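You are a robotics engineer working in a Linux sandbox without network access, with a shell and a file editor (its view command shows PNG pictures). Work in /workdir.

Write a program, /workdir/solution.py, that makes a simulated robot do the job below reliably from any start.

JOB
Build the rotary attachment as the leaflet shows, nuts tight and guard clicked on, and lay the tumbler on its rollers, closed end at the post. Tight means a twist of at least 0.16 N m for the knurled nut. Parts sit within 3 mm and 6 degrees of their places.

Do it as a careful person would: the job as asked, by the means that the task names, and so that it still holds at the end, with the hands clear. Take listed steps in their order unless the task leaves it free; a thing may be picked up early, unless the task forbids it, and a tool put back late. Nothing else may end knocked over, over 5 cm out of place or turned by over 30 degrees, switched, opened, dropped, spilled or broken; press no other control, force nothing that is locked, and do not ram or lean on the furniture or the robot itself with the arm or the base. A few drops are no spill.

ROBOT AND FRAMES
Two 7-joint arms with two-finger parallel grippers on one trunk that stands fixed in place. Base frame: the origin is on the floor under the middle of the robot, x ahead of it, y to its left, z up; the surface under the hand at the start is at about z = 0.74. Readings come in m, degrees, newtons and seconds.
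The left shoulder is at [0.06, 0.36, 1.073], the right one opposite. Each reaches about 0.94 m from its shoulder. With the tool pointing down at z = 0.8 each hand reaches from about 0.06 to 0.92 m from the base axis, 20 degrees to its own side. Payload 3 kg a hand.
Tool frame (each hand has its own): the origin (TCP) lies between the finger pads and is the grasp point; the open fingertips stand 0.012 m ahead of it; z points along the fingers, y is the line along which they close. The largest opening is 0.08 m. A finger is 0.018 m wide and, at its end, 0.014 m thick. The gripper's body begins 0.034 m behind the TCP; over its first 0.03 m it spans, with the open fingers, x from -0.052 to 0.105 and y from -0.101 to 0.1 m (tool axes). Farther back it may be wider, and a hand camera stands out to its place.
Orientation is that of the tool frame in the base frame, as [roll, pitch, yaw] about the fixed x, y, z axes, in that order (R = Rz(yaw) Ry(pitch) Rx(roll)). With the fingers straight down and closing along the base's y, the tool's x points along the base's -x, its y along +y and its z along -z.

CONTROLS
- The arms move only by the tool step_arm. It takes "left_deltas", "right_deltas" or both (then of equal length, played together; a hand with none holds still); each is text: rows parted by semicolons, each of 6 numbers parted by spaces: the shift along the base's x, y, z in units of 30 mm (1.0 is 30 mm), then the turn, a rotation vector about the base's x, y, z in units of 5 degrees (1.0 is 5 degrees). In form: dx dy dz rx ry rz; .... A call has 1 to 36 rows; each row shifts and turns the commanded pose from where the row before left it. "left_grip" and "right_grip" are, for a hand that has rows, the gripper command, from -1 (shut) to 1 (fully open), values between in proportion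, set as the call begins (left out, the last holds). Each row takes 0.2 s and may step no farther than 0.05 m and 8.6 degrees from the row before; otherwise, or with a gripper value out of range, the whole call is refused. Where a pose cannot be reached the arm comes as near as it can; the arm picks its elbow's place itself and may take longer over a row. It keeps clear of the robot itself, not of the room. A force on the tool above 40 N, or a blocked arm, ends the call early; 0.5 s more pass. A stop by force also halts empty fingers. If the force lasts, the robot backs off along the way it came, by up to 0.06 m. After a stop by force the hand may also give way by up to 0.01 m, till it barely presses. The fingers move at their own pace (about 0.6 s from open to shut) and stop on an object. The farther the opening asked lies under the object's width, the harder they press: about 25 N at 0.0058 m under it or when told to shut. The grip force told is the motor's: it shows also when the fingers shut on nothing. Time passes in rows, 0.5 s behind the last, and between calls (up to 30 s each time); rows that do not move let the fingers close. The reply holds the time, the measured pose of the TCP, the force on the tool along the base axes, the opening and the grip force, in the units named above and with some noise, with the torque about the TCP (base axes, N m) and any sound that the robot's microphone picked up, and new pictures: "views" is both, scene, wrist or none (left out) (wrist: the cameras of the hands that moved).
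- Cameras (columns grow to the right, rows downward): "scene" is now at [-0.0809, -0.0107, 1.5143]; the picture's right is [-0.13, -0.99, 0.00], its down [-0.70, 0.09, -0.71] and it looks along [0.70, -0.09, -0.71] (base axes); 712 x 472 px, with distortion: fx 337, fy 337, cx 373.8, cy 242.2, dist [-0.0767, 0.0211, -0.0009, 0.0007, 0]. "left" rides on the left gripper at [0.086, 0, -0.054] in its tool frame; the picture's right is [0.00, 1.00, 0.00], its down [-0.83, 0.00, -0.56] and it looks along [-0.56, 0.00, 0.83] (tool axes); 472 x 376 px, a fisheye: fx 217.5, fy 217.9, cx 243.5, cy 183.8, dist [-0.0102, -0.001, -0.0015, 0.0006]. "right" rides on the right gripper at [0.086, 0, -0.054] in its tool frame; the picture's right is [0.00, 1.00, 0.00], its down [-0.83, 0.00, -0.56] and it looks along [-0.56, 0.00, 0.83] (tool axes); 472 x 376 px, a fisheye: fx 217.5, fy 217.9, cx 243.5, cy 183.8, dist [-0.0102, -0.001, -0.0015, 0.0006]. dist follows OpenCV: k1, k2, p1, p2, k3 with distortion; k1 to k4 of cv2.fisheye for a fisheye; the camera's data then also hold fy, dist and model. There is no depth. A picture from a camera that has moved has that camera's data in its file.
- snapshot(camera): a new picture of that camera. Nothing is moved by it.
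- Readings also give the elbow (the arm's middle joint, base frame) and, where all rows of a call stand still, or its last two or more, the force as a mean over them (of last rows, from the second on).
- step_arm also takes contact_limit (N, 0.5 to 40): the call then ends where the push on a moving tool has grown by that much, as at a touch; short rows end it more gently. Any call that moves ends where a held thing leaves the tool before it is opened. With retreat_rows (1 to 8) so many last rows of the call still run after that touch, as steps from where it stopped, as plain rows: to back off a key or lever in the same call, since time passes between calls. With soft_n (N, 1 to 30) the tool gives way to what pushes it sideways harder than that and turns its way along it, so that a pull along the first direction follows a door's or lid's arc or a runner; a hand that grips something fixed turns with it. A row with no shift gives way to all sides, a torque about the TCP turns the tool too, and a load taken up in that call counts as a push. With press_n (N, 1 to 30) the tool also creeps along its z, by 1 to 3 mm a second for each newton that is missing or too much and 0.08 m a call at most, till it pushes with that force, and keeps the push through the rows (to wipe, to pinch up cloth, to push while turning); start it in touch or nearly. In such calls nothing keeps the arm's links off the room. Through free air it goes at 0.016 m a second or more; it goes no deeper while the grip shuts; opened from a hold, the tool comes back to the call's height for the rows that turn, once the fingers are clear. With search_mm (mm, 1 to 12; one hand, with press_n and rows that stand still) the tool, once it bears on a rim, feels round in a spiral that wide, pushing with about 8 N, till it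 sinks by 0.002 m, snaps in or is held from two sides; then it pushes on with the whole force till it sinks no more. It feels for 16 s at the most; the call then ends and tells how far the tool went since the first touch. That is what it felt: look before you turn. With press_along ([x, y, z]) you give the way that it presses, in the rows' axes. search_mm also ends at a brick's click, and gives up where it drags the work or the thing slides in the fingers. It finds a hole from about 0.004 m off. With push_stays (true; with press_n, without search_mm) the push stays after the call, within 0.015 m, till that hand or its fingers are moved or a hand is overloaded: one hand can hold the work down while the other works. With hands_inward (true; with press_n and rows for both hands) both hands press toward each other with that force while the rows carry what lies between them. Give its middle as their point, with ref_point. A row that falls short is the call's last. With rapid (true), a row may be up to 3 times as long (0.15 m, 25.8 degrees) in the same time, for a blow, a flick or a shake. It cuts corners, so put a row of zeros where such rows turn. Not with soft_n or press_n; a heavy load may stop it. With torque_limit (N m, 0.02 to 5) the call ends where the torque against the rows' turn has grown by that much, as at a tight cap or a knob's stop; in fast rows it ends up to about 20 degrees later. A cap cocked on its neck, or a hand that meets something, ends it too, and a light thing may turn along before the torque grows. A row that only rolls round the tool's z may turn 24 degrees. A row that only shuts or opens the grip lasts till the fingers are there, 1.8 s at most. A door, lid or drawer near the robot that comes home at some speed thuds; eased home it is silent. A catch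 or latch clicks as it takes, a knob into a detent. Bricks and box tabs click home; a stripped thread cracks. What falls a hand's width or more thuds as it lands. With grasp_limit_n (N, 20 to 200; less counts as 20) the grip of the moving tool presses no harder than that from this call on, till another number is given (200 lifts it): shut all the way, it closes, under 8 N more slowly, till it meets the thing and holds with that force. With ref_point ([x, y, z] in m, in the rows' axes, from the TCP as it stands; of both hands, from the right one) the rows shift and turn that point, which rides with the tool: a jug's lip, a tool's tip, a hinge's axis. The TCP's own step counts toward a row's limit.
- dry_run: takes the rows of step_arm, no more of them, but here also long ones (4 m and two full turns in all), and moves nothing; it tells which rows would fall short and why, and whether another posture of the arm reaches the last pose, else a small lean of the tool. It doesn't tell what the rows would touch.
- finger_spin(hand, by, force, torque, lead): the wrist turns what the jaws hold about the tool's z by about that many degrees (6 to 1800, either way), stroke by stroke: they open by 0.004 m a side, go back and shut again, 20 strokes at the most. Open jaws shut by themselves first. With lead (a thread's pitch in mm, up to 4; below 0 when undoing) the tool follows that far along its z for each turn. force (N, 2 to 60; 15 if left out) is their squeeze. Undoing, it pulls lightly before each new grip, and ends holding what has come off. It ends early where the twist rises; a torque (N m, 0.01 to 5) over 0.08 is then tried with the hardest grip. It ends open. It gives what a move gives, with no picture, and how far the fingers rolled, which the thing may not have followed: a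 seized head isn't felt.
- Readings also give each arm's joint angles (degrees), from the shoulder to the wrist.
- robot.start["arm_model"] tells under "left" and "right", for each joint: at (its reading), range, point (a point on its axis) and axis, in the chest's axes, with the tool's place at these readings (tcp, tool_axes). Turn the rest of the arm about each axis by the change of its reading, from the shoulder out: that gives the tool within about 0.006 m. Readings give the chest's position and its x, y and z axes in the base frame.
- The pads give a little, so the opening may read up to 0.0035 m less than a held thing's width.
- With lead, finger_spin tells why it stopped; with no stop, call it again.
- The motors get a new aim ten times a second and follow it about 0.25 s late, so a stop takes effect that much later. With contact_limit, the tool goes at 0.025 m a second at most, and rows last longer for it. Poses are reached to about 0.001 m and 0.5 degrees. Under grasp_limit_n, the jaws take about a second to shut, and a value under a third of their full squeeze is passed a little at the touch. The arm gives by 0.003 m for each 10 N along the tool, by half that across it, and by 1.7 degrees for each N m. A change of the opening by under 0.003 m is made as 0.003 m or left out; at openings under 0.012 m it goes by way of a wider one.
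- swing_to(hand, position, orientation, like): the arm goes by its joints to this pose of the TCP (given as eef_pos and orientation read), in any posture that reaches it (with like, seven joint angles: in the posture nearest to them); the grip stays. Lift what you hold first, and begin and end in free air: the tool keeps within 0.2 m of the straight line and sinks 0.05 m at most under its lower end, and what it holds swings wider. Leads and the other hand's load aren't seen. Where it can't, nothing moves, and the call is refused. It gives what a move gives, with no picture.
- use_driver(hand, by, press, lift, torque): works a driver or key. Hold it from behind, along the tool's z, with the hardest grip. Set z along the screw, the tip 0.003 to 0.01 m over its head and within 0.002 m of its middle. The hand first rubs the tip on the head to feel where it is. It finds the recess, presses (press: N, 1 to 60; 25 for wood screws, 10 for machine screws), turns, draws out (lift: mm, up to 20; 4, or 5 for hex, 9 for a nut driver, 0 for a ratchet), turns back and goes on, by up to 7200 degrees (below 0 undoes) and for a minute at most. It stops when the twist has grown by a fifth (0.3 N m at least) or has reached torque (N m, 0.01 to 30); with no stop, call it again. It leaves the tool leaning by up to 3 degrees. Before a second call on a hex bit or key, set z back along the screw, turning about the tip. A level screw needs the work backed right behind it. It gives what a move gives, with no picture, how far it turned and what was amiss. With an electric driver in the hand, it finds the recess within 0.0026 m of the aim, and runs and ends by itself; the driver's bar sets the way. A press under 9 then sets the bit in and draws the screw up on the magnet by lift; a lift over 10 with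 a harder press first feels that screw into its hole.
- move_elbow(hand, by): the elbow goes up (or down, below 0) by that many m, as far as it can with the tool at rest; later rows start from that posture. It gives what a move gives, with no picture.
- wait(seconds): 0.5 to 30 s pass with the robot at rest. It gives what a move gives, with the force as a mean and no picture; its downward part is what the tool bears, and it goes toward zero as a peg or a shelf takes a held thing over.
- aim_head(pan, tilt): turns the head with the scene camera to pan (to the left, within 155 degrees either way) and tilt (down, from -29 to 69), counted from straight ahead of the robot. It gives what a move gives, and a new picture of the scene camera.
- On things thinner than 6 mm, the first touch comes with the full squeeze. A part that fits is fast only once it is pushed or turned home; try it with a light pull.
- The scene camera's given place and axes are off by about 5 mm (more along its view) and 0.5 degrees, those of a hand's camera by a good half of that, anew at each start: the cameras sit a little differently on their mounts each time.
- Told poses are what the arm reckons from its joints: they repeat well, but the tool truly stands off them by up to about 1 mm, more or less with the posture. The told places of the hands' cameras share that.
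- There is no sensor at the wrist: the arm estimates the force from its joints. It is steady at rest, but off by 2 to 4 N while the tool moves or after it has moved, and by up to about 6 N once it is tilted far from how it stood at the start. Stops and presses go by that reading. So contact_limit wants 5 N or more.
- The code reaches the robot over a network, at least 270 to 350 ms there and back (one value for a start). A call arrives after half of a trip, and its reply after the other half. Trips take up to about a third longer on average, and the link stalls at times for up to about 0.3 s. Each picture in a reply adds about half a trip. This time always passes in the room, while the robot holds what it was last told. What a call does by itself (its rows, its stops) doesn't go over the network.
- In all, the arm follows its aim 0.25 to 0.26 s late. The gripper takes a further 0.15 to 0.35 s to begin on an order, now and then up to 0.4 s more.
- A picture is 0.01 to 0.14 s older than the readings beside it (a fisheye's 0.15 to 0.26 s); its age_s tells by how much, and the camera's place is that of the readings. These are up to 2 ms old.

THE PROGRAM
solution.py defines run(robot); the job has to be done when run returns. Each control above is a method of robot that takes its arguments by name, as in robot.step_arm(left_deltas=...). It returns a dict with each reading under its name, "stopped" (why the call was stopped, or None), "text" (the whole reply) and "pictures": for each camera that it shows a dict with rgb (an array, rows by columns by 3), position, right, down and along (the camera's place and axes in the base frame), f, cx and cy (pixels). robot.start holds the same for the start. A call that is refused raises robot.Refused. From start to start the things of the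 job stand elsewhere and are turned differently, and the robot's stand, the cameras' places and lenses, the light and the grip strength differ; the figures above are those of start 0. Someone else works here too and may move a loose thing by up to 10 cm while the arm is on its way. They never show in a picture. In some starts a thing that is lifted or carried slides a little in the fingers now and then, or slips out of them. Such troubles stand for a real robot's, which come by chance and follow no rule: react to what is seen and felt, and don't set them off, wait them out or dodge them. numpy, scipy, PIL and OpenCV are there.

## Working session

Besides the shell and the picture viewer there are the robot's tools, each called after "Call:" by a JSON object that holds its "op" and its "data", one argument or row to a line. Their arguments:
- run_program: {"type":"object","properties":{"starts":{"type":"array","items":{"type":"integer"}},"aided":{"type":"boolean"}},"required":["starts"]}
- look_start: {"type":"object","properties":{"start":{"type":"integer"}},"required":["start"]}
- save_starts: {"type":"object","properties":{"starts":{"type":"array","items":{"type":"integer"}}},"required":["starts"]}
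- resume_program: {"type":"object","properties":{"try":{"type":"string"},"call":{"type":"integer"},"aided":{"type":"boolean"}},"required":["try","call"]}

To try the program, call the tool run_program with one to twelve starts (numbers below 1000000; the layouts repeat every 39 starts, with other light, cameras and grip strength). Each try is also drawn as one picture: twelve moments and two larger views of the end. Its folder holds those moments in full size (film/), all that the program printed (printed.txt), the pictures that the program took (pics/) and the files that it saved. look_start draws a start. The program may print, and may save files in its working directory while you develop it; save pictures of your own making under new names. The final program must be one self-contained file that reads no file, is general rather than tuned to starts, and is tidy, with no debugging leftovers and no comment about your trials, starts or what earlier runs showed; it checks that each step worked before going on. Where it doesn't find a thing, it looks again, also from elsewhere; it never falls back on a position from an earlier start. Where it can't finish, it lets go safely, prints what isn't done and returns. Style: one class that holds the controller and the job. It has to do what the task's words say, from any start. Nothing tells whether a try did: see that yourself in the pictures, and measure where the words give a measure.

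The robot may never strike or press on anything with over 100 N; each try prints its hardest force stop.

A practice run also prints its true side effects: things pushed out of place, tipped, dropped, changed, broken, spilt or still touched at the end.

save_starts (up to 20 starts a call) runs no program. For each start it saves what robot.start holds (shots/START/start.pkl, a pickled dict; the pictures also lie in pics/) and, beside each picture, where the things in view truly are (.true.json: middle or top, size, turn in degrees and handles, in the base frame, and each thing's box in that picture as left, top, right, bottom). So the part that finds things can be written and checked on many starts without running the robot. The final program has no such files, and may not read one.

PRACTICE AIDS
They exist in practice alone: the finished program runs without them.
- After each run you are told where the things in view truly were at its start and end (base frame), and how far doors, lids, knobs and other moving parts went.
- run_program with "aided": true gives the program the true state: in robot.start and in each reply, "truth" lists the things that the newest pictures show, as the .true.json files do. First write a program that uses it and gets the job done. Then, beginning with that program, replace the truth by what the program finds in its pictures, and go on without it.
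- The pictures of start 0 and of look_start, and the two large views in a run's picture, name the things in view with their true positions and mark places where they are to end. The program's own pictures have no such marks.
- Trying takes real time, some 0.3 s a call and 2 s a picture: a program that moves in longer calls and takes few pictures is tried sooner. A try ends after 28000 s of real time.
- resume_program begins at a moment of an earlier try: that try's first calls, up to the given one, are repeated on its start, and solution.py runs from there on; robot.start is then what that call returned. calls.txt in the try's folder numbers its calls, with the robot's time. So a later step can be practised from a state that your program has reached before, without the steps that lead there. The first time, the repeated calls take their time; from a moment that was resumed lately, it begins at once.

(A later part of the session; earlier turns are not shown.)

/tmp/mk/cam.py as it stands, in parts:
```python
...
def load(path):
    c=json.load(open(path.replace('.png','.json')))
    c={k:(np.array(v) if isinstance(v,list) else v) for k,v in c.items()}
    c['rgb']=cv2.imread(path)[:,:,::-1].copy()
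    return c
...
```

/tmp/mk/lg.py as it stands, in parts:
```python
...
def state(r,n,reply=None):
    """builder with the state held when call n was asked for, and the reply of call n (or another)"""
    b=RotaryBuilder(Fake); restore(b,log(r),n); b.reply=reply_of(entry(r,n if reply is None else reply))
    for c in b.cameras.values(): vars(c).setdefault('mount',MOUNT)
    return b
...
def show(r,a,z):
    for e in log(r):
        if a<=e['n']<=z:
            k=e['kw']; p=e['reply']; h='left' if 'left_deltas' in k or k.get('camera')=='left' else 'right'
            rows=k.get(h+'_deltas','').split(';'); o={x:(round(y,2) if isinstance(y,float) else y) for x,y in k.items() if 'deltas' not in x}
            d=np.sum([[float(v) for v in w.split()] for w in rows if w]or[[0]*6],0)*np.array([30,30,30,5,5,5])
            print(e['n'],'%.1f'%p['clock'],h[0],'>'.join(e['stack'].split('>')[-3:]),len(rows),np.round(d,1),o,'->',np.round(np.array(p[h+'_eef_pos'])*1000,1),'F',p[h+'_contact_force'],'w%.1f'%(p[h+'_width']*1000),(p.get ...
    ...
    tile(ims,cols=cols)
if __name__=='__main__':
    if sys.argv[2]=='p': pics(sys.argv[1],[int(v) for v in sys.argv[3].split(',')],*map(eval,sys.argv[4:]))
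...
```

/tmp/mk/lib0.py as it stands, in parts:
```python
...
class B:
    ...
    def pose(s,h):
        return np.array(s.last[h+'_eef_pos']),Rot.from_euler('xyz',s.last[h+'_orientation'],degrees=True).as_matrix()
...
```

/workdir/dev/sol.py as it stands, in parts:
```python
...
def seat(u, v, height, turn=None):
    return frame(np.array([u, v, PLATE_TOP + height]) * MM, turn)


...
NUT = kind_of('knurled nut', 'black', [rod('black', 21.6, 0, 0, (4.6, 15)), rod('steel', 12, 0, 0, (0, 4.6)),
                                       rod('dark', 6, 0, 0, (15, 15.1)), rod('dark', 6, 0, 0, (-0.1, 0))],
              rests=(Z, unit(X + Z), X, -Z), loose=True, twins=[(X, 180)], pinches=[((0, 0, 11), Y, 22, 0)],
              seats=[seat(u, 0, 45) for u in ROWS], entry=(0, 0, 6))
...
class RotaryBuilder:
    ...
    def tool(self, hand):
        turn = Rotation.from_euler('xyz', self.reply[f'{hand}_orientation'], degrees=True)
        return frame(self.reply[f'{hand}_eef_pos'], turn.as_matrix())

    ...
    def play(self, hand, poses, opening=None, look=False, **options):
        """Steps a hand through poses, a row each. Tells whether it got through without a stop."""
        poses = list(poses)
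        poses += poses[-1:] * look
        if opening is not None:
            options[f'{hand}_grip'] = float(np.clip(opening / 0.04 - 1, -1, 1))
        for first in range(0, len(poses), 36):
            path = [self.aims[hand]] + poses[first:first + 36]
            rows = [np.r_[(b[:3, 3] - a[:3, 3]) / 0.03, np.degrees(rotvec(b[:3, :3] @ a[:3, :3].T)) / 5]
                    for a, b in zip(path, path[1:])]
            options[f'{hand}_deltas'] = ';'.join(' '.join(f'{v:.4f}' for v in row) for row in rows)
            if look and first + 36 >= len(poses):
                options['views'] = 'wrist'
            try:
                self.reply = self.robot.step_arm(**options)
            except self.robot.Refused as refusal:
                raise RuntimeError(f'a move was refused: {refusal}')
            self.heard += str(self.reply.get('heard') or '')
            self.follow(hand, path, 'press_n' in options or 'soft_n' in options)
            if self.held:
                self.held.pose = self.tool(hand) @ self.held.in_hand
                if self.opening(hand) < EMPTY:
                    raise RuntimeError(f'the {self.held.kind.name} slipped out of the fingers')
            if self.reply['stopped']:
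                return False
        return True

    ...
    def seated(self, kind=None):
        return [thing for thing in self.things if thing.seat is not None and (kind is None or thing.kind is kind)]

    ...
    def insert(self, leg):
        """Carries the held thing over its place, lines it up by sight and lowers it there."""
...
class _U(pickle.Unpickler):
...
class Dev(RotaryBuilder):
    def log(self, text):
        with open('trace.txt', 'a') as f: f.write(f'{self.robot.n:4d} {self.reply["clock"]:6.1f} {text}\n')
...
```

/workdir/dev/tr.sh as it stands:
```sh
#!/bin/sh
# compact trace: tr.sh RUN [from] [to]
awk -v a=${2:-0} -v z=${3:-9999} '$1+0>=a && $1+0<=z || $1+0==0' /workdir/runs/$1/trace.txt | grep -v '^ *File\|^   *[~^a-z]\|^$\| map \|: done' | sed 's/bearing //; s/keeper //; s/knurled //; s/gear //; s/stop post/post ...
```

```bash
cd /workdir; cat /tmp/mk/a.txt /tmp/mk/b.txt | sed 's/\*the [a-z ]* slipped out of the fingers\*//g' | awk '{ if ($NF=="OK" && $0 !~ /HIT|REACH|\*|PINCH/) {printf "%s(%s,%s) ", $1,$4,$5} else {print ""; print} }' | cut -c1-1500
```

```text
L0(cpu111,calls368) L2(cpu106,calls370) 
L4 d3 s0 cpu96 calls189 t520 blL7/7(2) blL7/7(1) tu>L15/15(9) blL15/15(3) blL7/7(1) moL22/22(1) DROP(motor up[0.0, 0.9, -0.4] [783, 127, 781])  mo>L21/48(16) moL7/7(0) ro>R0/4(8) roL9/9(3) roR7/9(4) DROP(roller up[1.0, 0.0, 0.0] [730, 30, 769])  roL4/0(4) baL0/0(2) DROP(bar up[0.0, 0.0, 1.0] [878, 231, 745])  baL7/7(2) *no hand has room for the keeper bar* *no hand has room for the keeper bar* *no hand has room for the keeper bar* *no hand has room for the keeper bar* *no hand has room for the keeper bar* *no hand has room for the keeper bar* *no hand has room for the keeper bar* *no hand has room for the keeper bar* *Not done: keeper bar not in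 place, knurled nut not in place, knurled nut not in place, gear guard not in place, stop post not in place, tumbler not in place*
L6(cpu158,calls415) L8(cpu58,calls335) L10(cpu33,calls331) L12(cpu62,calls389) 
L14 d3 s0 cpu224 calls136 t396 blL0/0(1) blL7/7(1) DROP(block up[0.0, 0.0, 1.0] [796, 157, 771])  blL0/0(1) blL30/30(7) blL7/7(1) moL7/7(2) roL15/15(4) DROP(roller up[1.0, 0.0, 0.0] [854, 127, 769])  roL20/4(11) roL23/22(6) DROP(roller up[1.0, 0.0, 0.0] [874, 105, 755])  *no hand has room for the roller* *no hand has room for the roller* *no hand has room for the roller* *no hand has room for the roller* *no hand has room for the roller* *no hand has room for the roller* *no hand has room for the roller* *Not done: roller not in place, keeper bar not in place, keeper bar not in place, knurled nut not in place, knurled nut not in place, gear guard not in place, stop post not in place, tumbler not in place*

L16 d3 s0 cpu282 calls420 t1092 blL22/22(4) blL7/7(1) bl>L0/0(18) bl>L0/0(18) po>R0/0(17) bl>R0/0(17) DROP(block up[-0.0, -0.0, -1.0] [670, 32, 763])  bl>L37/20(38) bl>L22/35(24) tu>R22/22(15) blR22/22(5) bl~L33/33(34) blR15/15(1) moL30/30(4) DROP(motor up[-0.0, -0.0, -1.0] [795, 180, 776])  mo>L60/30(30) HIT(151 hand motor -1 take>take) DROP(motor up[0.0, 0.0, 1.0] [743, 312, 763])  moL7/7(0) roR15/33(12) roR22/23(5) baL7/7(2) ba>L7/7(10) baR15/15(4) nuL22/22(4) [L0 270 z14] nuR15/15(2) [R22 130 z17] guL0/0(2) poR15/15(1) tuL52/37(6) OK
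L18(cpu21,calls321) L20(cpu23,calls327) 
L22 d3 s0 cpu67 calls187 t499 blL15/15(2) blL7/7(1) tu>R7/7(8) blR0/0(1) DROP(block up[1.0, 0.0, 0.0] [758, -83, 761])  bl>R7/7(25) bl>R37/37(15) blR7/7(1) blL22/22(2) moL0/0(0) DROP(motor up[-1.0, -0.0, -0.0] [744, 106, 783])  moL22/67(13) roR0/4(1) roR0/4(2) baR7/7(3) baR0/0(1) DROP(bar up[1.0, 0.0, 0.0] [792, -49, 761])  *no hand has room for the keeper bar* *no hand has room for the keeper bar* *no hand has room for the keeper bar* *no hand has room for the keeper bar* *no hand has room for the keeper bar* *no hand has room for the keeper bar* *no hand has room for the keeper bar* *Not done: keeper bar not in place, knurled nut not in place, knurled nut not in place, gear guard not in place, stop post not in place, tumbler not in place*
L24(cpu48,calls325) 
L26 d3 s0 cpu90 calls199 t596 blL0/0(1) blL7/7(1) blR7/7(2) DROP(block up[0.0, 1.0, 0.0] [779, -79, 757])  blL15/15(3) bl~R21/39(29) blL0/0(2) DROP(block up[-0.0, -0.0, -1.0] [722, -24, 771])  bl>L0/56(44) bl>R15/42(15) blR7/7(2) moL7/7(1) roR23/23(5) roR7/9(2) baL0/0(2) baR0/0(2) DROP(bar up[1.0, 0.0, 0.0] [708, 39, 761])  *no hand has room for the keeper bar* *no hand has room for the keeper bar* *no hand has room for the keeper bar* *no hand has room for the keeper bar* *no hand has room for the keeper bar* *no hand has room for the keeper bar* *no hand has room for the keeper bar* *Not done: keeper bar not in place, knurled nut not in place, knurled nut not in place, gear guard not in place, stop post not in place, tumbler not in place*

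L28 d3 s0 cpu32 calls195 t569 blL7/7(2) blL7/7(1) bl>L0/0(7) blR15/15(4) tu>L22/22(9) blL22/22(2) moL0/0(1) roR15/33(12) roR7/9(4) DROP(roller up[1.0, 0.0, 0.0] [674, -135, 755])  roR15/15(6) DROP(roller up[1.0, 0.0, 0.0] [709, 19, 769])  roL0/4(3) baL7/7(2) DROP(bar up[1.0, 0.0, 0.0] [717, 43, 748])  baL7/7(2) ba~R15/55(46) *no hand has room for the keeper bar* *no hand has room for the keeper bar* *no hand has room for the keeper bar* *no hand has room for the keeper bar* *no hand has room for the keeper bar* *no hand has room for the keeper bar* *no hand has room for the keeper bar* *no hand has room for the keeper bar* *Not done: keeper bar not in place, knurled nut not in place, knurled nut not in place, gear guard not in place, stop post not in place, tumbler not in place*
L30(cpu39,calls377) L32(cpu25,calls344) L34(cpu35,calls390) L36(cpu41,calls338) 
L38 d3 s0 cpu76 calls280 t774 blL0/0(1) blL7/7(1) blL15/15(3) blL7/7(1) mo>L37/37(10) moL0/0(0) roR15/15(2) roR0/4(2) baL0/0(2) DROP(bar up[0.0, 0.0, 1.0] [739, 266, 745])  baL30/30(6) ba>L15/15(10) baR7/7(2) nuR18/22(4) DROP(nut up[1.0, 0.0, 0.0] [817, 90, 751])  nuL22/22(3) DROP(nut up[1.0, 0.0, 0.0] [661, 94, 751])  nu~L30/20(35) nu>L4/45(19) nuL0/0(1) [L0 270 z14] *no hand has room for the knurled nut* *no hand has room for the knurled nut* *no hand has room for the knurled nut* *no hand has room for the knurled nut* *no hand has room for the knurled nut* *no hand has room for the knurled nut* *no hand has room for the knurled nut* *no hand has room for the knurled nut* *Not done: knurled nut not in place, gear guard not in place, stop post not in place, tumbler not in place*
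L1(cpu63,calls360) L3(cpu74,calls352) L5(cpu71,calls347) L7(cpu40,calls384) 
L9 d3 s0 cpu111 calls203 t586 blL15/15(3) blL7/7(1) tu>R7/7(11) blL22/22(5) DROP(block up[-0.0, -0.0, -1.0] [774, 1, 771])  bl>L7/48(31) bl>R37/20(12) blR7/7(1) bl>L0/0(6) DROP(block up[0.0, 0.0, 1.0] [734, 42, 771])  bl>R15/15(7) blR15/15(2) moL0/0(1) roR0/0(1) roR0/4(2) baL0/0(2) DROP(bar up[1.0, 0.0, 0.0] [818, -49, 748])  baL15/15(3) *no hand has room for the keeper bar* *no hand has room for the keeper bar* *no hand has room for the keeper bar* *no hand has room for the keeper bar* *no hand has room for the keeper bar* *no hand has room for the keeper bar* *no hand has room for the keeper bar* *no hand has room for the keeper bar* *Not done: keeper bar not in place, knurled nut not in place, knurled nut not in place, gear guard not in place, stop post not in place, tumbler not in place*
L11(cpu115,calls344) L13(cpu67,calls387) L15(cpu88,calls369) L17(cpu35,calls330) L19(cpu34,calls311) L21(cpu122,calls354) L23(cpu33,calls341) L25(cpu97,calls363) 
L27 d3 s0 cpu76 calls391 t1005 blL22/22(4) blL7/7(3) DROP(block up[-0.0, -0.0, -1.0] [789, 65, 771])  bl>L7/48(41) blL15/15(1) tu>R15/15(9) blR15/15(3) bl>L30/27(12) blR0/0(1) DROP(block up[0.0, 0.0, 1.0] [777, -99, 771])  blR22/22(2) mo>L30/30(11) moL7/7(2) roR15/15(4) DROP(roller up[1.0, 0.0, 0.0] [870, -111, 769])  roR7/9(4) roR26/7(14) HIT(167 load roller -2 insert>travel) baL15/15(3) baR0/0(2) nuR22/22(2) [L14 120 z17] nuR0/0(2) [R0 270 z14] guR15/15(2) HIT(365 hand nut -2 persist>click) poR7/7(1) tuL60/31(8) OK

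L29 d3 s0 cpu159 calls254 t670 blL0/0(1) blL7/7(1) tu>R0/0(8) DROP(tumbler up[0.0, 0.0, 1.0] [600, -19, 801])  bl>L0/0(5) blR0/0(2) blR7/7(2) moL0/0(1) roR0/4(1) roR30/30(7) DROP(roller up[1.0, 0.0, 0.0] [647, -63, 769])  tu>L7/7(9) roL4/0(3) baL0/0(2) baR7/7(2) nuR15/15(2) DROP(nut up[-0.0, -0.0, -1.0] [747, 14, 761])  *no hand has room for the knurled nut* *no hand has room for the knurled nut* *no hand has room for the knurled nut* nuL15/15(2) [L0 270 z14] *no hand has room for the knurled nut* *no hand has room for the knurled nut* *no hand has room for the knurled nut* *no hand has room for the knurled nut* *no hand has room for the knurled nut* *no hand has room for the knurled nut* *no hand has room for the knurled nut* *no hand has room for the knurled nut* *Not done: knurled nut not in place, gear guard not in place, stop post not in place, tumbler not in place*
L31(cpu16,calls307) L33(cpu22,calls311) 
L35 d3 s0 cpu75 calls204 t572 blL7/7(2) blL7/7(1) bl>L0/0(15) DROP(block up[-0.0, -0.0, -1.0] [778, 2, 771])  bl>R37/20(42) bl>L0/0(16) tu>R15/15(10) blR7/7(2) bl>L15/42(13) blR15/15(2) moL7/7(0) roR15/15(4) DROP(roller up[1.0, 0.0, 0.0] [829, 25, 815])  roL15/15(6) roR0/4(2) baL7/7(2) DROP(bar up[1.0, 0.0, 0.0] [863, -34, 748])  baL22/22(3) *no hand has room for the keeper bar* *no hand has room for the keeper bar* *no hand has room for the keeper bar* *no hand has room for the keeper bar* *no hand has room for the keeper bar* *no hand has room for the keeper bar* *no hand has room for the keeper bar* *no hand has room for the keeper bar* *Not done: keeper bar not in place, knurled nut not in place, knurled nut not in place, gear guard not in place, stop post not in place, tumbler not in place*

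L37 d3 s0 cpu176 calls524 t1295 blL22/22(4) blL30/30(5) bl>L0/0(19) tu>R0/0(19) DROP(tumbler up[0.0, 0.0, 1.0] [657, -128, 796])  bl>L0/0(11) DROP(block up[-0.0, -0.0, -1.0] [670, 12, 763])  bl>L0/0(11) DROP(block up[1.0, 0.0, 0.0] [769, 187, 748])  po>R0/0(41) bl>L30/26(35) bl>L30/27(18) blR30/30(9) bl~L0/0(33) mo>L0/0(21) bl>L37/37(16) blR15/15(2) moL15/15(2) tu>L0/0(53) ro>R0/4(19) roL12/30(14) ro>R7/7(11) roL9/9(6) baL15/15(3) baR30/30(5) nuL15/15(2) [L22 110 z17] nuR22/22(3) [R22 90 z17] guL7/7(2) HIT(498 hand nut -1 persist>click) poR22/22(2) tuL60/31(9) OK
```

```bash
cd /workdir; dev/tr.sh 020_start81 205 275 | grep -v 'see\|held' | head -50; cd dev; python3 lg.py 020_start81 236 263
```

```text
 208 646.0 base(True moved [-0.3 -0.4] 0.07) base q0.57 [800 16 778] err [-0.1 -0.6 2. ] yaw -87.9/-88.0 t 0.0/0
 213 656.7 base(True moved [0. 0.3] 0.06) base q0.55 [800 17 779] err [-0.1 -0.4 2.6] yaw -88.0/-88.0 t 0.0/0
 216 659.8 STOP stopped in row 3 (left hand): the torque grew by the amount asked; the commanded pose is now the measured one
 218 664.0 base(True moved [0.2 -0.3] 0.19) base q0.57 [800 16 778] err [0.2 -0.7 2.3] yaw -87.8/-88.0 t 0.0/0
 220 667.7 base(True moved [-0. -0.3] 0.08) base q0.72 [800 16 778] err [0.1 -1. 1.8] yaw -87.7/-88.0 t 0.0/0
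 220 667.7 sits(True off 1.0) nut q0.74 [798 71 805] err [0.1 0.1 -0.6] yaw -162.7/150.0 t 0.2/0
 220 667.7 take nut right final cost 1.7 leans [8, 7] tight 0
 226 688.1 base(True moved [-0.1 1.7] 0.09) base q0.64 [800 18 779] err [-0. 0.7 2.7] yaw -87.8/-88.0 t 0.1/0
 230 695.8 base(True moved [0.1 0. ] 0.09) base q0.66 [800 18 779] err [0.1 0.8 2.6] yaw -87.7/-88.0 t 0.1/0
 230 695.8 sits(True off 0.6) nut q0.71 [804 -101 813] err [-0.6 0.4 1.4] yaw 47.3/-149.0 t 1.4/0
 231 703.6 base(True moved [-0.9 1.3] 0.30) base q0.57 [799 19 778] err [-0.8 2. 2. ] yaw -87.4/-88.0 t 0.0/0
 237 726.0 base(False moved [0. 0.] 0.00) base q0.57 [799 19 778] err [-0.8 2. 2. ] yaw -87.4/-88.0 t 0.0/0
 241 737.2 base(False moved [0. 0.] 0.00) base q0.57 [799 19 778] err [-0.8 2. 2. ] yaw -87.4/-88.0 t 0.0/0
 245 748.2 base(False moved [0. 0.] 0.00) base q0.57 [799 19 778] err [-0.8 2. 2. ] yaw -87.4/-88.0 t 0.0/0
 249 759.3 base(False moved [0. 0.] 0.00) base q0.57 [799 19 778] err [-0.8 2. 2. ] yaw -87.4/-88.0 t 0.0/0
 253 770.3 base(False moved [0. 0.] 0.00) base q0.57 [799 19 778] err [-0.8 2. 2. ] yaw -87.4/-88.0 t 0.0/0
 257 781.9 base(False moved [0. 0.] 0.00) base q0.57 [799 19 778] err [-0.8 2. 2. ] yaw -87.4/-88.0 t 0.0/0
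 261 791.7 base(False moved [0. 0.] 0.00) base q0.57 [799 19 778] err [-9.8 -20. 2. ] yaw -87.4/-106.0 t 0.0/0
 262 793.7 * the fingers did not close on the nut as they should
 265 798.9 base(True moved [9. 23.] 18.41) base q0.63 [808 42 778] err [-0.8 3. 2. ] yaw -105.8/-106.0 t 0.0/0
 266 802.2 base(True moved [-0.2 -0.1] 0.07) base q0.54 [808 42 778] err [-1. 2.9 2. ] yaw -105.7/-106.0 t 0.0/0
 272 824.7 base(False moved [0. 0.] 0.00) base q0.54 [808 42 778] err [-1. 1.9 2. ] yaw -105.7/-106.0 t 0.0/0
236 722.1 r tighten>twist>grip 1 [0. 0. 0. 0. 0. 0.] {'right_grip': -0.22} -> [804.5 -99.3 817.7] F [-0.2, 1.6, -0.6] w31.5  
237 726.0 r tighten>twist 15 [ -0.  -0.   0.   0.   0. 270.] {'rapid': True, 'views': 'wrist'} -> [804.2 -99.3 817.9] F [-0.2, -0.3, -0.1] w31.5  
238 727.7 r tighten>twist>grip 1 [0. 0. 0. 0. 0. 0.] {'right_grip': -0.51} -> [ 804.5 -100.   817.7] F [-3.0, -2.0, 0.2] w22.5  
239 731.4 r tighten>twist 14 [   0.1   -0.    -0.7    0.     0.  -270.1] {'rapid': True} -> [ 804.9 -100.1  817.1] F [1.0, -1.9, 0.7] w22.5  
240 733.3 r tighten>twist>grip 1 [0. 0. 0. 0. 0. 0.] {'right_grip': -0.22} -> [804.  -99.4 816.2] F [0.5, 0.7, -0.2] w31.5  
241 737.2 r tighten>twist 15 [ -0.  -0.   0.   0.   0. 270.] {'rapid': True, 'views': 'wrist'} -> [804.2 -99.7 816.4] F [0.3, 0.4, -0.3] w31.5  
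242 738.8 r tighten>twist>grip 1 [0. 0. 0. 0. 0. 0.] {'right_grip': -0.51} -> [ 804.4 -100.1  816.2] F [-0.9, -1.9, 0.4] w22.5  
243 742.5 r tighten>twist 14 [   0.1    0.1   -0.5    0.1   -0.  -270. ] {'rapid': True} -> [ 804.9 -100.4  815.4] F [-2.5, -3.6, 0.7] w22.5  
244 744.3 r tighten>twist>grip 1 [0. 0. 0. 0. 0. 0.] {'right_grip': -0.22} -> [804.7 -99.4 815.4] F [0.4, 0.3, -0.1] w31.5  
245 748.2 r tighten>twist 15 [ -0.  -0.   0.   0.   0. 270.] {'rapid': True, 'views': 'wrist'} -> [804.6 -99.3 814.4] F [-0.6, 0.8, -0.2] w31.5  
246 750.1 r tighten>twist>grip 1 [0. 0. 0. 0. 0. 0.] {'right_grip': -0.51} -> [804.9 -99.7 814.7] F [-0.5, 1.1, 0.2] w22.5  
247 753.7 r tighten>twist 14 [   0.     0.    -0.8    0.     0.  -270. ] {'rapid': True} -> [ 804.4 -100.   813.7] F [-2.5, -1.9, -0.9] w22.5  
248 755.5 r tighten>twist>grip 1 [0. 0. 0. 0. 0. 0.] {'right_grip': -0.22} -> [804.7 -98.7 813.7] F [-0.4, -0.8, -0.4] w31.5  
249 759.3 r tighten>twist 15 [ -0.  -0.   0.   0.   0. 270.] {'rapid': True, 'views': 'wrist'} -> [804.6 -98.7 813.5] F [-1.2, 0.6, -2.1] w31.5  
250 761.1 r tighten>twist>grip 1 [0. 0. 0. 0. 0. 0.] {'right_grip': -0.51} -> [804.7 -99.6 813.5] F [-0.8, -0.4, -1.4] w22.5  
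251 764.7 r tighten>twist 14 [   0.     0.    -0.8    0.     0.  -270. ] {'rapid': True} -> [804.2 -99.8 812.7] F [0.7, -0.4, 0.4] w22.5  
252 766.5 r tighten>twist>grip 1 [0. 0. 0. 0. 0. 0.] {'right_grip': -0.22} -> [804.2 -99.8 812.7] F [-1.8, -0.3, 0.5] w31.5  
253 770.3 r tighten>twist 15 [ -0.  -0.   0.   0.   0. 270.] {'rapid': True, 'views': 'wrist'} -> [804.3 -99.4 812.5] F [1.0, -0.5, -0.5] w31.5  
254 772.2 r tighten>twist>grip 1 [0. 0. 0. 0. 0. 0.] {'right_grip': -0.51} -> [804.5 -99.8 812.5] F [0.9, 0.5, -0.8] w22.5  
255 775.9 r tighten>twist 14 [   0.     0.    -0.8    0.     0.  -270. ] {'rapid': True} -> [804.3 -99.9 811.5] F [-2.9, -3.3, 2.1] w22.5  
256 778.1 r tighten>twist>grip 1 [0. 0. 0. 0. 0. 0.] {'right_grip': -0.22} -> [ 804.3 -100.   811.5] F [0.4, -0.5, -0.7] w31.5  
257 781.9 r tighten>twist 15 [ -0.  -0.   0.   0.   0. 270.] {'rapid': True, 'views': 'wrist'} -> [804.8 -98.9 811. ] F [-0.9, -0.3, -1.7] w31.5  
258 784.7 r tighten>twist>grip 1 [0. 0. 0. 0. 0. 0.] {'right_grip': -0.51} -> [805.1 -99.6 811.1] F [-1.5, 0.3, -1.7] w24.0  
259 787.6 r tighten>twist 14 [   0.     0.    -0.8    0.     0.  -270. ] {'rapid': True} -> [ 804.7 -104.4  810.2] F [-0.8, -1.7, 0.7] w19.2 stopped in row 8 (right hand): the held thing left the tool; the comma 
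260 789.0 r tighten>twist>grip 1 [0. 0. 0. 0. 0. 0.] {'right_grip': -0.22} -> [ 804.5 -104.3  809.9] F [-0.8, -0.8, 0.9] w31.2  
261 791.7 r tighten>twist 9 [ -0.1   5.    3.9  -0.2  -0.1 150.5] {'rapid': True, 'views': 'wrist'} -> [ 806.8 -101.4  815.9] F [3.9, -2.2, 1.8] w30.7  
262 793.7 r tighten>twist>grip 1 [0. 0. 0. 0. 0. 0.] {'right_grip': -1.0} -> [804.8 -99.1 814. ] F [-0.6, -2.2, -1.9] w0.0  
263 795.4 r recover>let_go>grip 1 [0. 0. 0. 0. 0. 0.] {'right_grip': -0.84} -> [804.8 -99.1 814. ] F [-0.8, -2.1, -1.8] w6.0  
```

```bash
cd /workdir/dev; python3 lg.py 020_start81 228 236; python3 - <<'EOF'
from lg import *
for n in (232,234,235,237,238,239,241,245,249,253,257,258):
    b=state('020_start81',n); nut=b.seated(NUT)[-1]
    print(n,np.round(nut.pose[:3,3]*1000,1),round(nut.thread*1000,2),'seat',np.round(nut.seat[:3,3]*1000,1),'aim',np.round(b.aims['right'][:3,3]*1000,1), np.round(b.tool('right')[:3,3]*1000,1))
EOF
python3 lg.py 020_start81 p 237,257,261 1.6
```

```text
228 692.2 r insert>lower>move 3 [  0.    0.  -11.8   0.    0.    0. ] {'contact_limit': 7} -> [ 804.3 -100.5  821.6] F [-1.5, -1.2, 0.9] w21.5  
229 694.0 r mount>let_go>grip 1 [0. 0. 0. 0. 0. 0.] {'right_grip': -0.3} -> [ 804.3 -100.6  820.7] F [0.0, -1.1, -0.8] w27.5  
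230 695.8 r mount>let_go>move 5 [-0.1  0.1 55.   0.   0.   0. ] {'views': 'wrist'} -> [ 804.8 -100.3  875.4] F [-0.8, -0.9, 0.1] w27.5  
231 703.6 r tighten>travel 31 [  0.3  -0.3 -22.1 -12.6  -2.6 162.2] {'right_grip': -0.22, 'views': 'wrist'} -> [ 804.2 -100.   852.8] F [0.1, -0.5, -1.1] w30.5  
232 713.4 r tighten>home_in 2 [ -0.1   1.  -14.5   0.   -0.    0.3] {} -> [804.3 -98.8 838.1] F [-0.9, 1.5, -0.6] w30.5  
233 715.5 r tighten>move 6 [  0.1  -0.2 -19.8  -0.   -0.    0.1] {'contact_limit': 9} -> [804.5 -99.2 818.1] F [0.1, -0.2, -0.2] w30.5  
234 716.7 r tighten>twist>grip 1 [0. 0. 0. 0. 0. 0.] {'right_grip': -0.51} -> [804.8 -99.7 818.6] F [3.5, -0.3, 0.2] w22.5  
235 720.4 r tighten>twist 14 [   0.    -0.    -0.5   -0.    -0.  -269.9] {'rapid': True} -> [ 804.8 -100.   817.5] F [-0.8, -2.8, 1.4] w22.5  
236 722.1 r tighten>twist>grip 1 [0. 0. 0. 0. 0. 0.] {'right_grip': -0.22} -> [804.5 -99.3 817.7] F [-0.2, 1.6, -0.6] w31.5  
232 [796.8  73.4 799. ] 0.0 seat [-54.5   0.   59. ] aim [ 804.7 -100.5  853.5] [804.3 -98.8 838.1]
234 [796.8  73.4 799. ] 0.0 seat [-54.5   0.   59. ] aim [804.6 -99.4 818.8] [804.8 -99.7 818.6]
235 [796.8  73.4 799. ] 0.0 seat [-54.5   0.   59. ] aim [804.6 -99.4 818.8] [ 804.8 -100.   817.5]
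237 [796.8  73.4 799. ] 0.0 seat [-54.5   0.   59. ] aim [804.6 -99.4 818.3] [804.2 -99.3 817.9]
238 [796.8  73.4 799. ] 0.0 seat [-54.5   0.   59. ] aim [804.5 -99.4 818.2] [ 804.5 -100.   817.7]
239 [796.8  73.4 799. ] 0.0 seat [-54.5   0.   59. ] aim [804.5 -99.4 818.2] [ 804.9 -100.1  817.1]
241 [796.8  73.4 799. ] 0.0 seat [-54.5   0.   59. ] aim [804.6 -99.4 817.5] [804.2 -99.7 816.4]
245 [796.8  73.4 799. ] 0.0 seat [-54.5   0.   59. ] aim [804.6 -99.4 816.8] [804.6 -99.3 814.4]
249 [796.8  73.4 799. ] 0.0 seat [-54.5   0.   59. ] aim [804.6 -99.4 816. ] [804.6 -98.7 813.5]
253 [796.8  73.4 799. ] 0.0 seat [-54.5   0.   59. ] aim [804.6 -99.4 815.3] [804.3 -99.4 812.5]
257 [796.8  73.4 799. ] 0.0 seat [-54.5   0.   59. ] aim [804.6 -99.4 814.5] [804.8 -98.9 811. ]
258 [796.8  73.4 799. ] 0.0 seat [-54.5   0.   59. ] aim [804.6 -99.4 814.5] [805.1 -99.6 811.1]
```

View /workdir/dev/m.png

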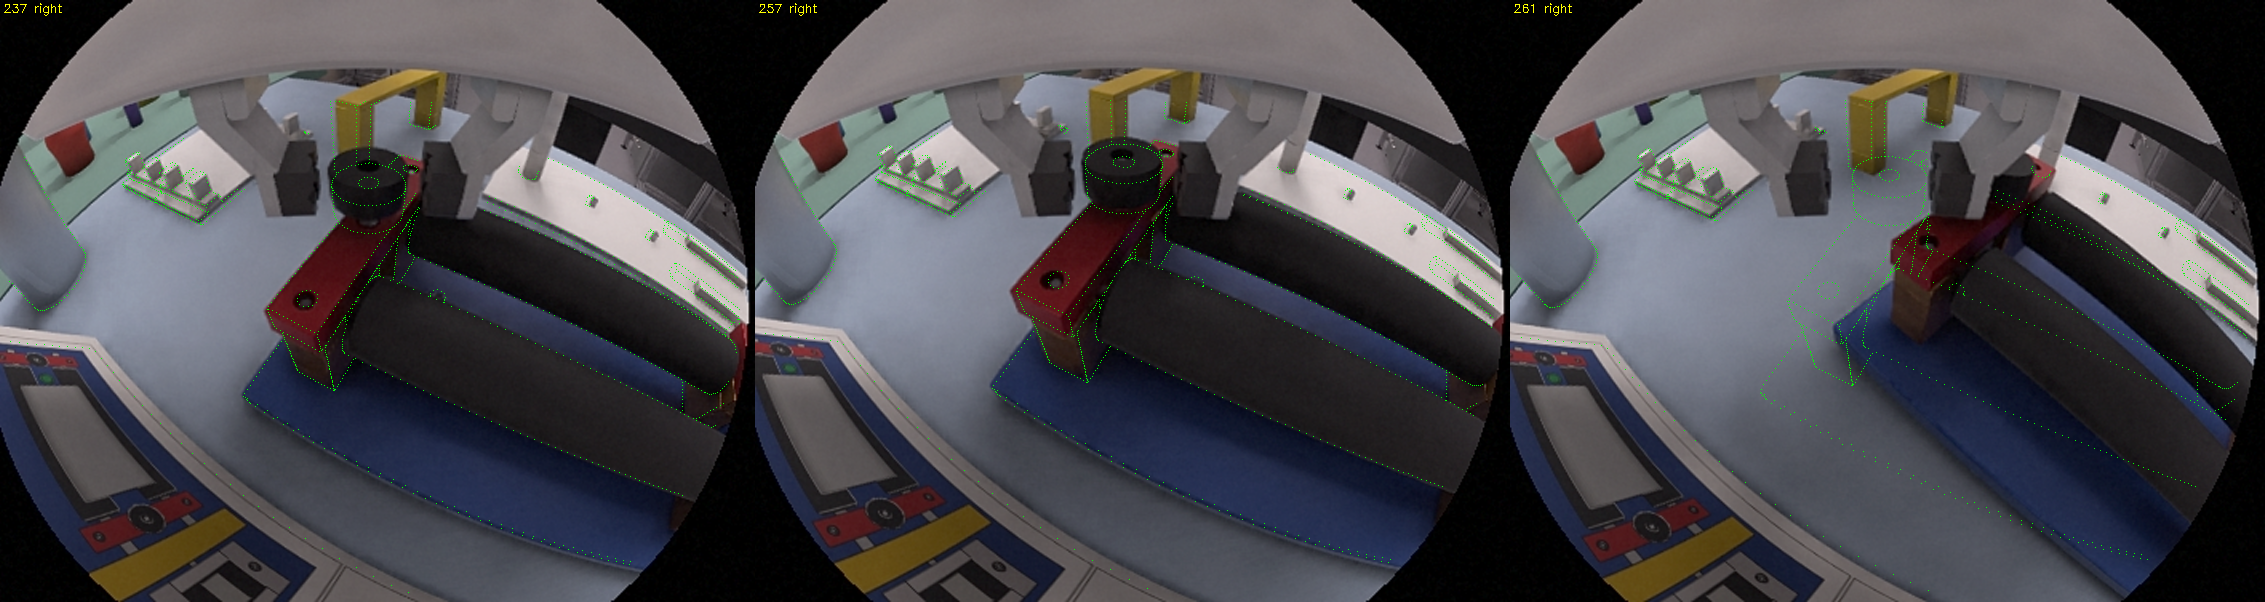

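```bash
cd /workdir/dev; cat > w1.py <<'EOF'
# tool minus expected aim per call
from lg import *
import sol,io
def misses(r):
    out=[]
    for e in log(r)[1:]:
        k=e['kw']
        if e['name']!='step_arm': continue
        h='left' if 'left_deltas' in k else 'right'; S=sol._U(io.BytesIO(e['state'])).load()
        d=np.sum([[float(v) for v in w.split()] for w in k[h+'_deltas'].split(';')],0)[:3]*.03
        out.append((e['n'],e['stack'],(np.array(e['reply'][h+'_eef_pos'])-S['aims'][h][:3,3]-d)*1000,e['reply'].get('stopped'),e['reply']['text'],k,h))
    return out
if __name__=='__main__':
    for r in sys.argv[1:]:
        M=misses(r); print(r,' '.join('%d:%s%s'%(n,s.split('>')[-1][:4],np.round(m).astype(int).tolist()) for n,s,m,st,t,k,h in M if not st and np.linalg.norm(m)>2.5).replace(', ',',')[:700])
EOF
python3 w1.py $(ls ../runs | grep ^020); python3 - <<'EOF'
import sys; sys.path.insert(0,'/workdir/dev')
from w1 import *
for n,s,m,st,t,k,h in misses('020_start81'):
    if n in (241,245): print(n,m,t[:900])
EOF
```

```text
020_start100 133:twis[-1,0,-2] 134:grip[0,-1,-2] 135:twis[0,-1,-2] 136:grip[-1,-1,-3] 137:twis[0,1,-3] 138:grip[1,-1,-2] 141:twis[0,0,-3] 142:grip[0,0,-3] 143:twis[0,0,-3] 144:grip[-1,1,-3] 145:twis[0,0,-3] 146:grip[0,0,-3] 217:twis[0,0,-3] 218:grip[0,0,-3] 219:twis[-1,0,-3] 220:grip[-1,0,-3] 221:twis[0,1,-4] 222:grip[0,-1,-3]
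020_start105 276:twis[0,0,-3] 277:grip[0,0,-3] 278:twis[-1,0,-3] 279:grip[-1,0,-3] 339:lowe[1,0,6] 342:lowe[0,1,6] 345:lowe[1,0,6] 361:move[1,7,-1] 362:move[0,7,2] 363:grip[0,6,2] 364:move[0,6,-1] 365:trav[6,10,-8]
020_start106 202:twis[-1,2,0] 254:twis[-1,2,0] 268:twis[-1,3,0] 269:grip[-1,3,1]
020_start112 236:twis[-1,2,1] 237:grip[-1,2,1] 241:twis[-2,3,1] 242:grip[-2,3,1] 246:twis[-1,2,1] 247:grip[-1,2,1] 251:twis[-2,3,0] 252:grip[-2,3,0] 256:twis[-1,2,1] 257:grip[-1,2,1] 274:twis[-1,2,1] 275:grip[-1,2,1] 293:twis[-1,2,0] 294:grip[-1,2,0] 306:twis[-2,2,1] 307:grip[-2,2,1] 316:twis[-1,2,1] 317:grip[-1,2,1] 331:twis[-2,3,1] 332:grip[-2,3,1] 355:twis[-2,2,1] 356:grip[-2,2,1]
020_start115 457:move[0,0,3] 458:grip[0,0,3]
020_start116 217:trav[-2,3,8] 218:trav[-3,4,9] 219:trav[-2,4,8] 220:trav[-2,4,8] 221:trav[-2,3,9] 222:trav[-2,3,8] 223:move[-2,3,8] 224:grip[-2,3,9] 225:move[-2,3,9] 226:trav[-2,3,9] 227:home[-2,3,9] 228:move[-2,3,9] 229:grip[-2,3,9] 230:grip[-2,3,9] 231:move[-2,4,9] 232:trav[-2,3,9] 233:grip[-2,3,9] 234:move[-2,3,8] 235:trav[-1,3,8] 236:trav[-2,3,8] 237:home[-1,3,8] 238:move[-2,3,9] 239:grip[-2,3,9] 240:grip[-2,3,9] 241:move[-2,3,9] 242:trav[-2,3,9] 243:home[-2,3,9] 244:move[-2,3,8] 254:trav[-18,37,6] 263:trav[-5,67,6] 272:trav[-18,57,7]
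020_start81 112:move[1,1,3] 113:lowe[1,1,7] 115:move[0,0,3] 116:lowe[0,1,7] 118:move[0,0,3] 119:lowe[1,0,7] 121:move[0,0,3] 122:lowe[0,0,7] 124:move[0,0,3] 125:grip[0,0,3] 183:grip[0,0,-3] 184:twis[0,-1,-3] 185:grip[0,-1,-3] 186:twis[0,0,-3] 187:grip[0,0,-3] 188:twis[0,0,-3] 189:home[0,0,-3] 190:grip[0,0,-3] 191:twis[-1,0,-2] 192:grip[-1,0,-2] 194:home[0,0,-3] 195:grip[0,0,-3] 249:twis[0,1,-3] 250:grip[0,0,-3] 251:twis[0,0,-3] 252:grip[0,0,-3] 253:twis[0,0,-3] 254:grip[0,0,-3] 255:twis[0,0,-3] 256:grip[0,-1,-3] 257:twis[0,1,-4] 258:grip[0,0,-3] 261:twis[2,-2,2]
020_start84 36:lowe[0,0,4] 90:trav[1,-1,4] 98:trav[0,1,-3] 99:trav[0,1,-2]
020_start85 145:grip[0,0,-2] 169:grip[0,0,-3] 227:twis[-1,3,0] 228:grip[-1,3,0]
020_start86 166:twis[-2,-1,-2] 167:grip[-2,-1,-2] 201:lowe[-1,-1,-2] 228:twis[1,1,-2] 239:twis[0,0,-3] 240:grip[0,0,-3]
020_start92 
020_start93 193:twis[1,1,-2] 194:grip[1,1,-2] 195:twis[0,0,-3] 255:twis[-2,1,-2] 256:grip[-1,1,-2] 258:grip[0,0,-3] 259:twis[-2,0,-3] 260:grip[-2,0,-3] 261:twis[-1,0,-3] 262:grip[0,0,-3]
241 [-0.4  -0.28 -1.11] clock: 737.2
left_eef_pos: [0.4202, 0.4504, 1.0005]
left_orientation: [-180.0, -0.3, -179.6]
left_contact_force: [1.9, -1.5, -1.3]
left_wrist_torque: [0.09, 0.08, -0.09]
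left_width: 0.0375
left_gripper_force: 0.1
left_joint angles: [5.1, -26.9, -19.7, 155.6, -11.4, 50.8, -4.9]
left_elbow: [-0.011, 0.3941, 1.3899]
right_eef_pos: [0.8042, -0.0997, 0.8164]
right_orientation: [179.8, 0.1, 30.4]
right_contact_force: [0.3, 0.4, -0.3]
right_wrist_torque: [-0.08, 0.12, -0.02]
right_width: 0.0315
right_gripper_force: 0.1
right_joint angles: [4.5, 69.8, 30.1, 50.6, -31.3, 66.0, -180.7]
right_elbow: [0.3771, -0.293, 1.1151]
right joints allow a turn about the tool's z of: [320.0, -30.0]
chest position: [0.0001, -0.0001, 1.073]
chest axes: [[1.0, 0.0, 0.0], [0.0, 1.0, 0.0001], [0.0, -0.0001, 1.0]]
head pan, tilt: [-4.8, 44.6]
245 [-0.    0.12 -2.36] clock: 748.2
left_eef_pos: [0.4204, 0.4503, 1.0005]
left_orientation: [-179.9, -0.3, -179.6]
left_contact_force: [0.5, -0.3, -2.4]
left_wrist_torque: [-0.1, -0.06, -0.07]
left_width: 0.0375
left_gripper_force: 0.1
left_joint angles: [5.1, -26.9, -19.7, 155.6, -11.3, 50.8, -4.9]
left_elbow: [-0.011, 0.3941, 1.3899]
right_eef_pos: [0.8046, -0.0993, 0.8144]
right_orientation: [179.8, -0.1, 30.3]
right_contact_force: [-0.6, 0.8, -0.2]
right_wrist_torque: [-0.16, -0.06, -0.09]
right_width: 0.0315
right_gripper_force: 0.1
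right_joint angles: [4.9, 69.6, 29.1, 50.8, -30.3, 65.4, -180.8]
right_elbow: [0.3771, -0.292, 1.115]
right joints allow a turn about the tool's z of: [320.0, -30.0]
chest position: [0.0001, -0.0, 1.073]
chest axes: [[1.0, 0.0, 0.0], [0.0, 1.0, 0.0], [0.0, 0.0, 1.0]]
head pan, tilt: [-4.8, 44.6]
```

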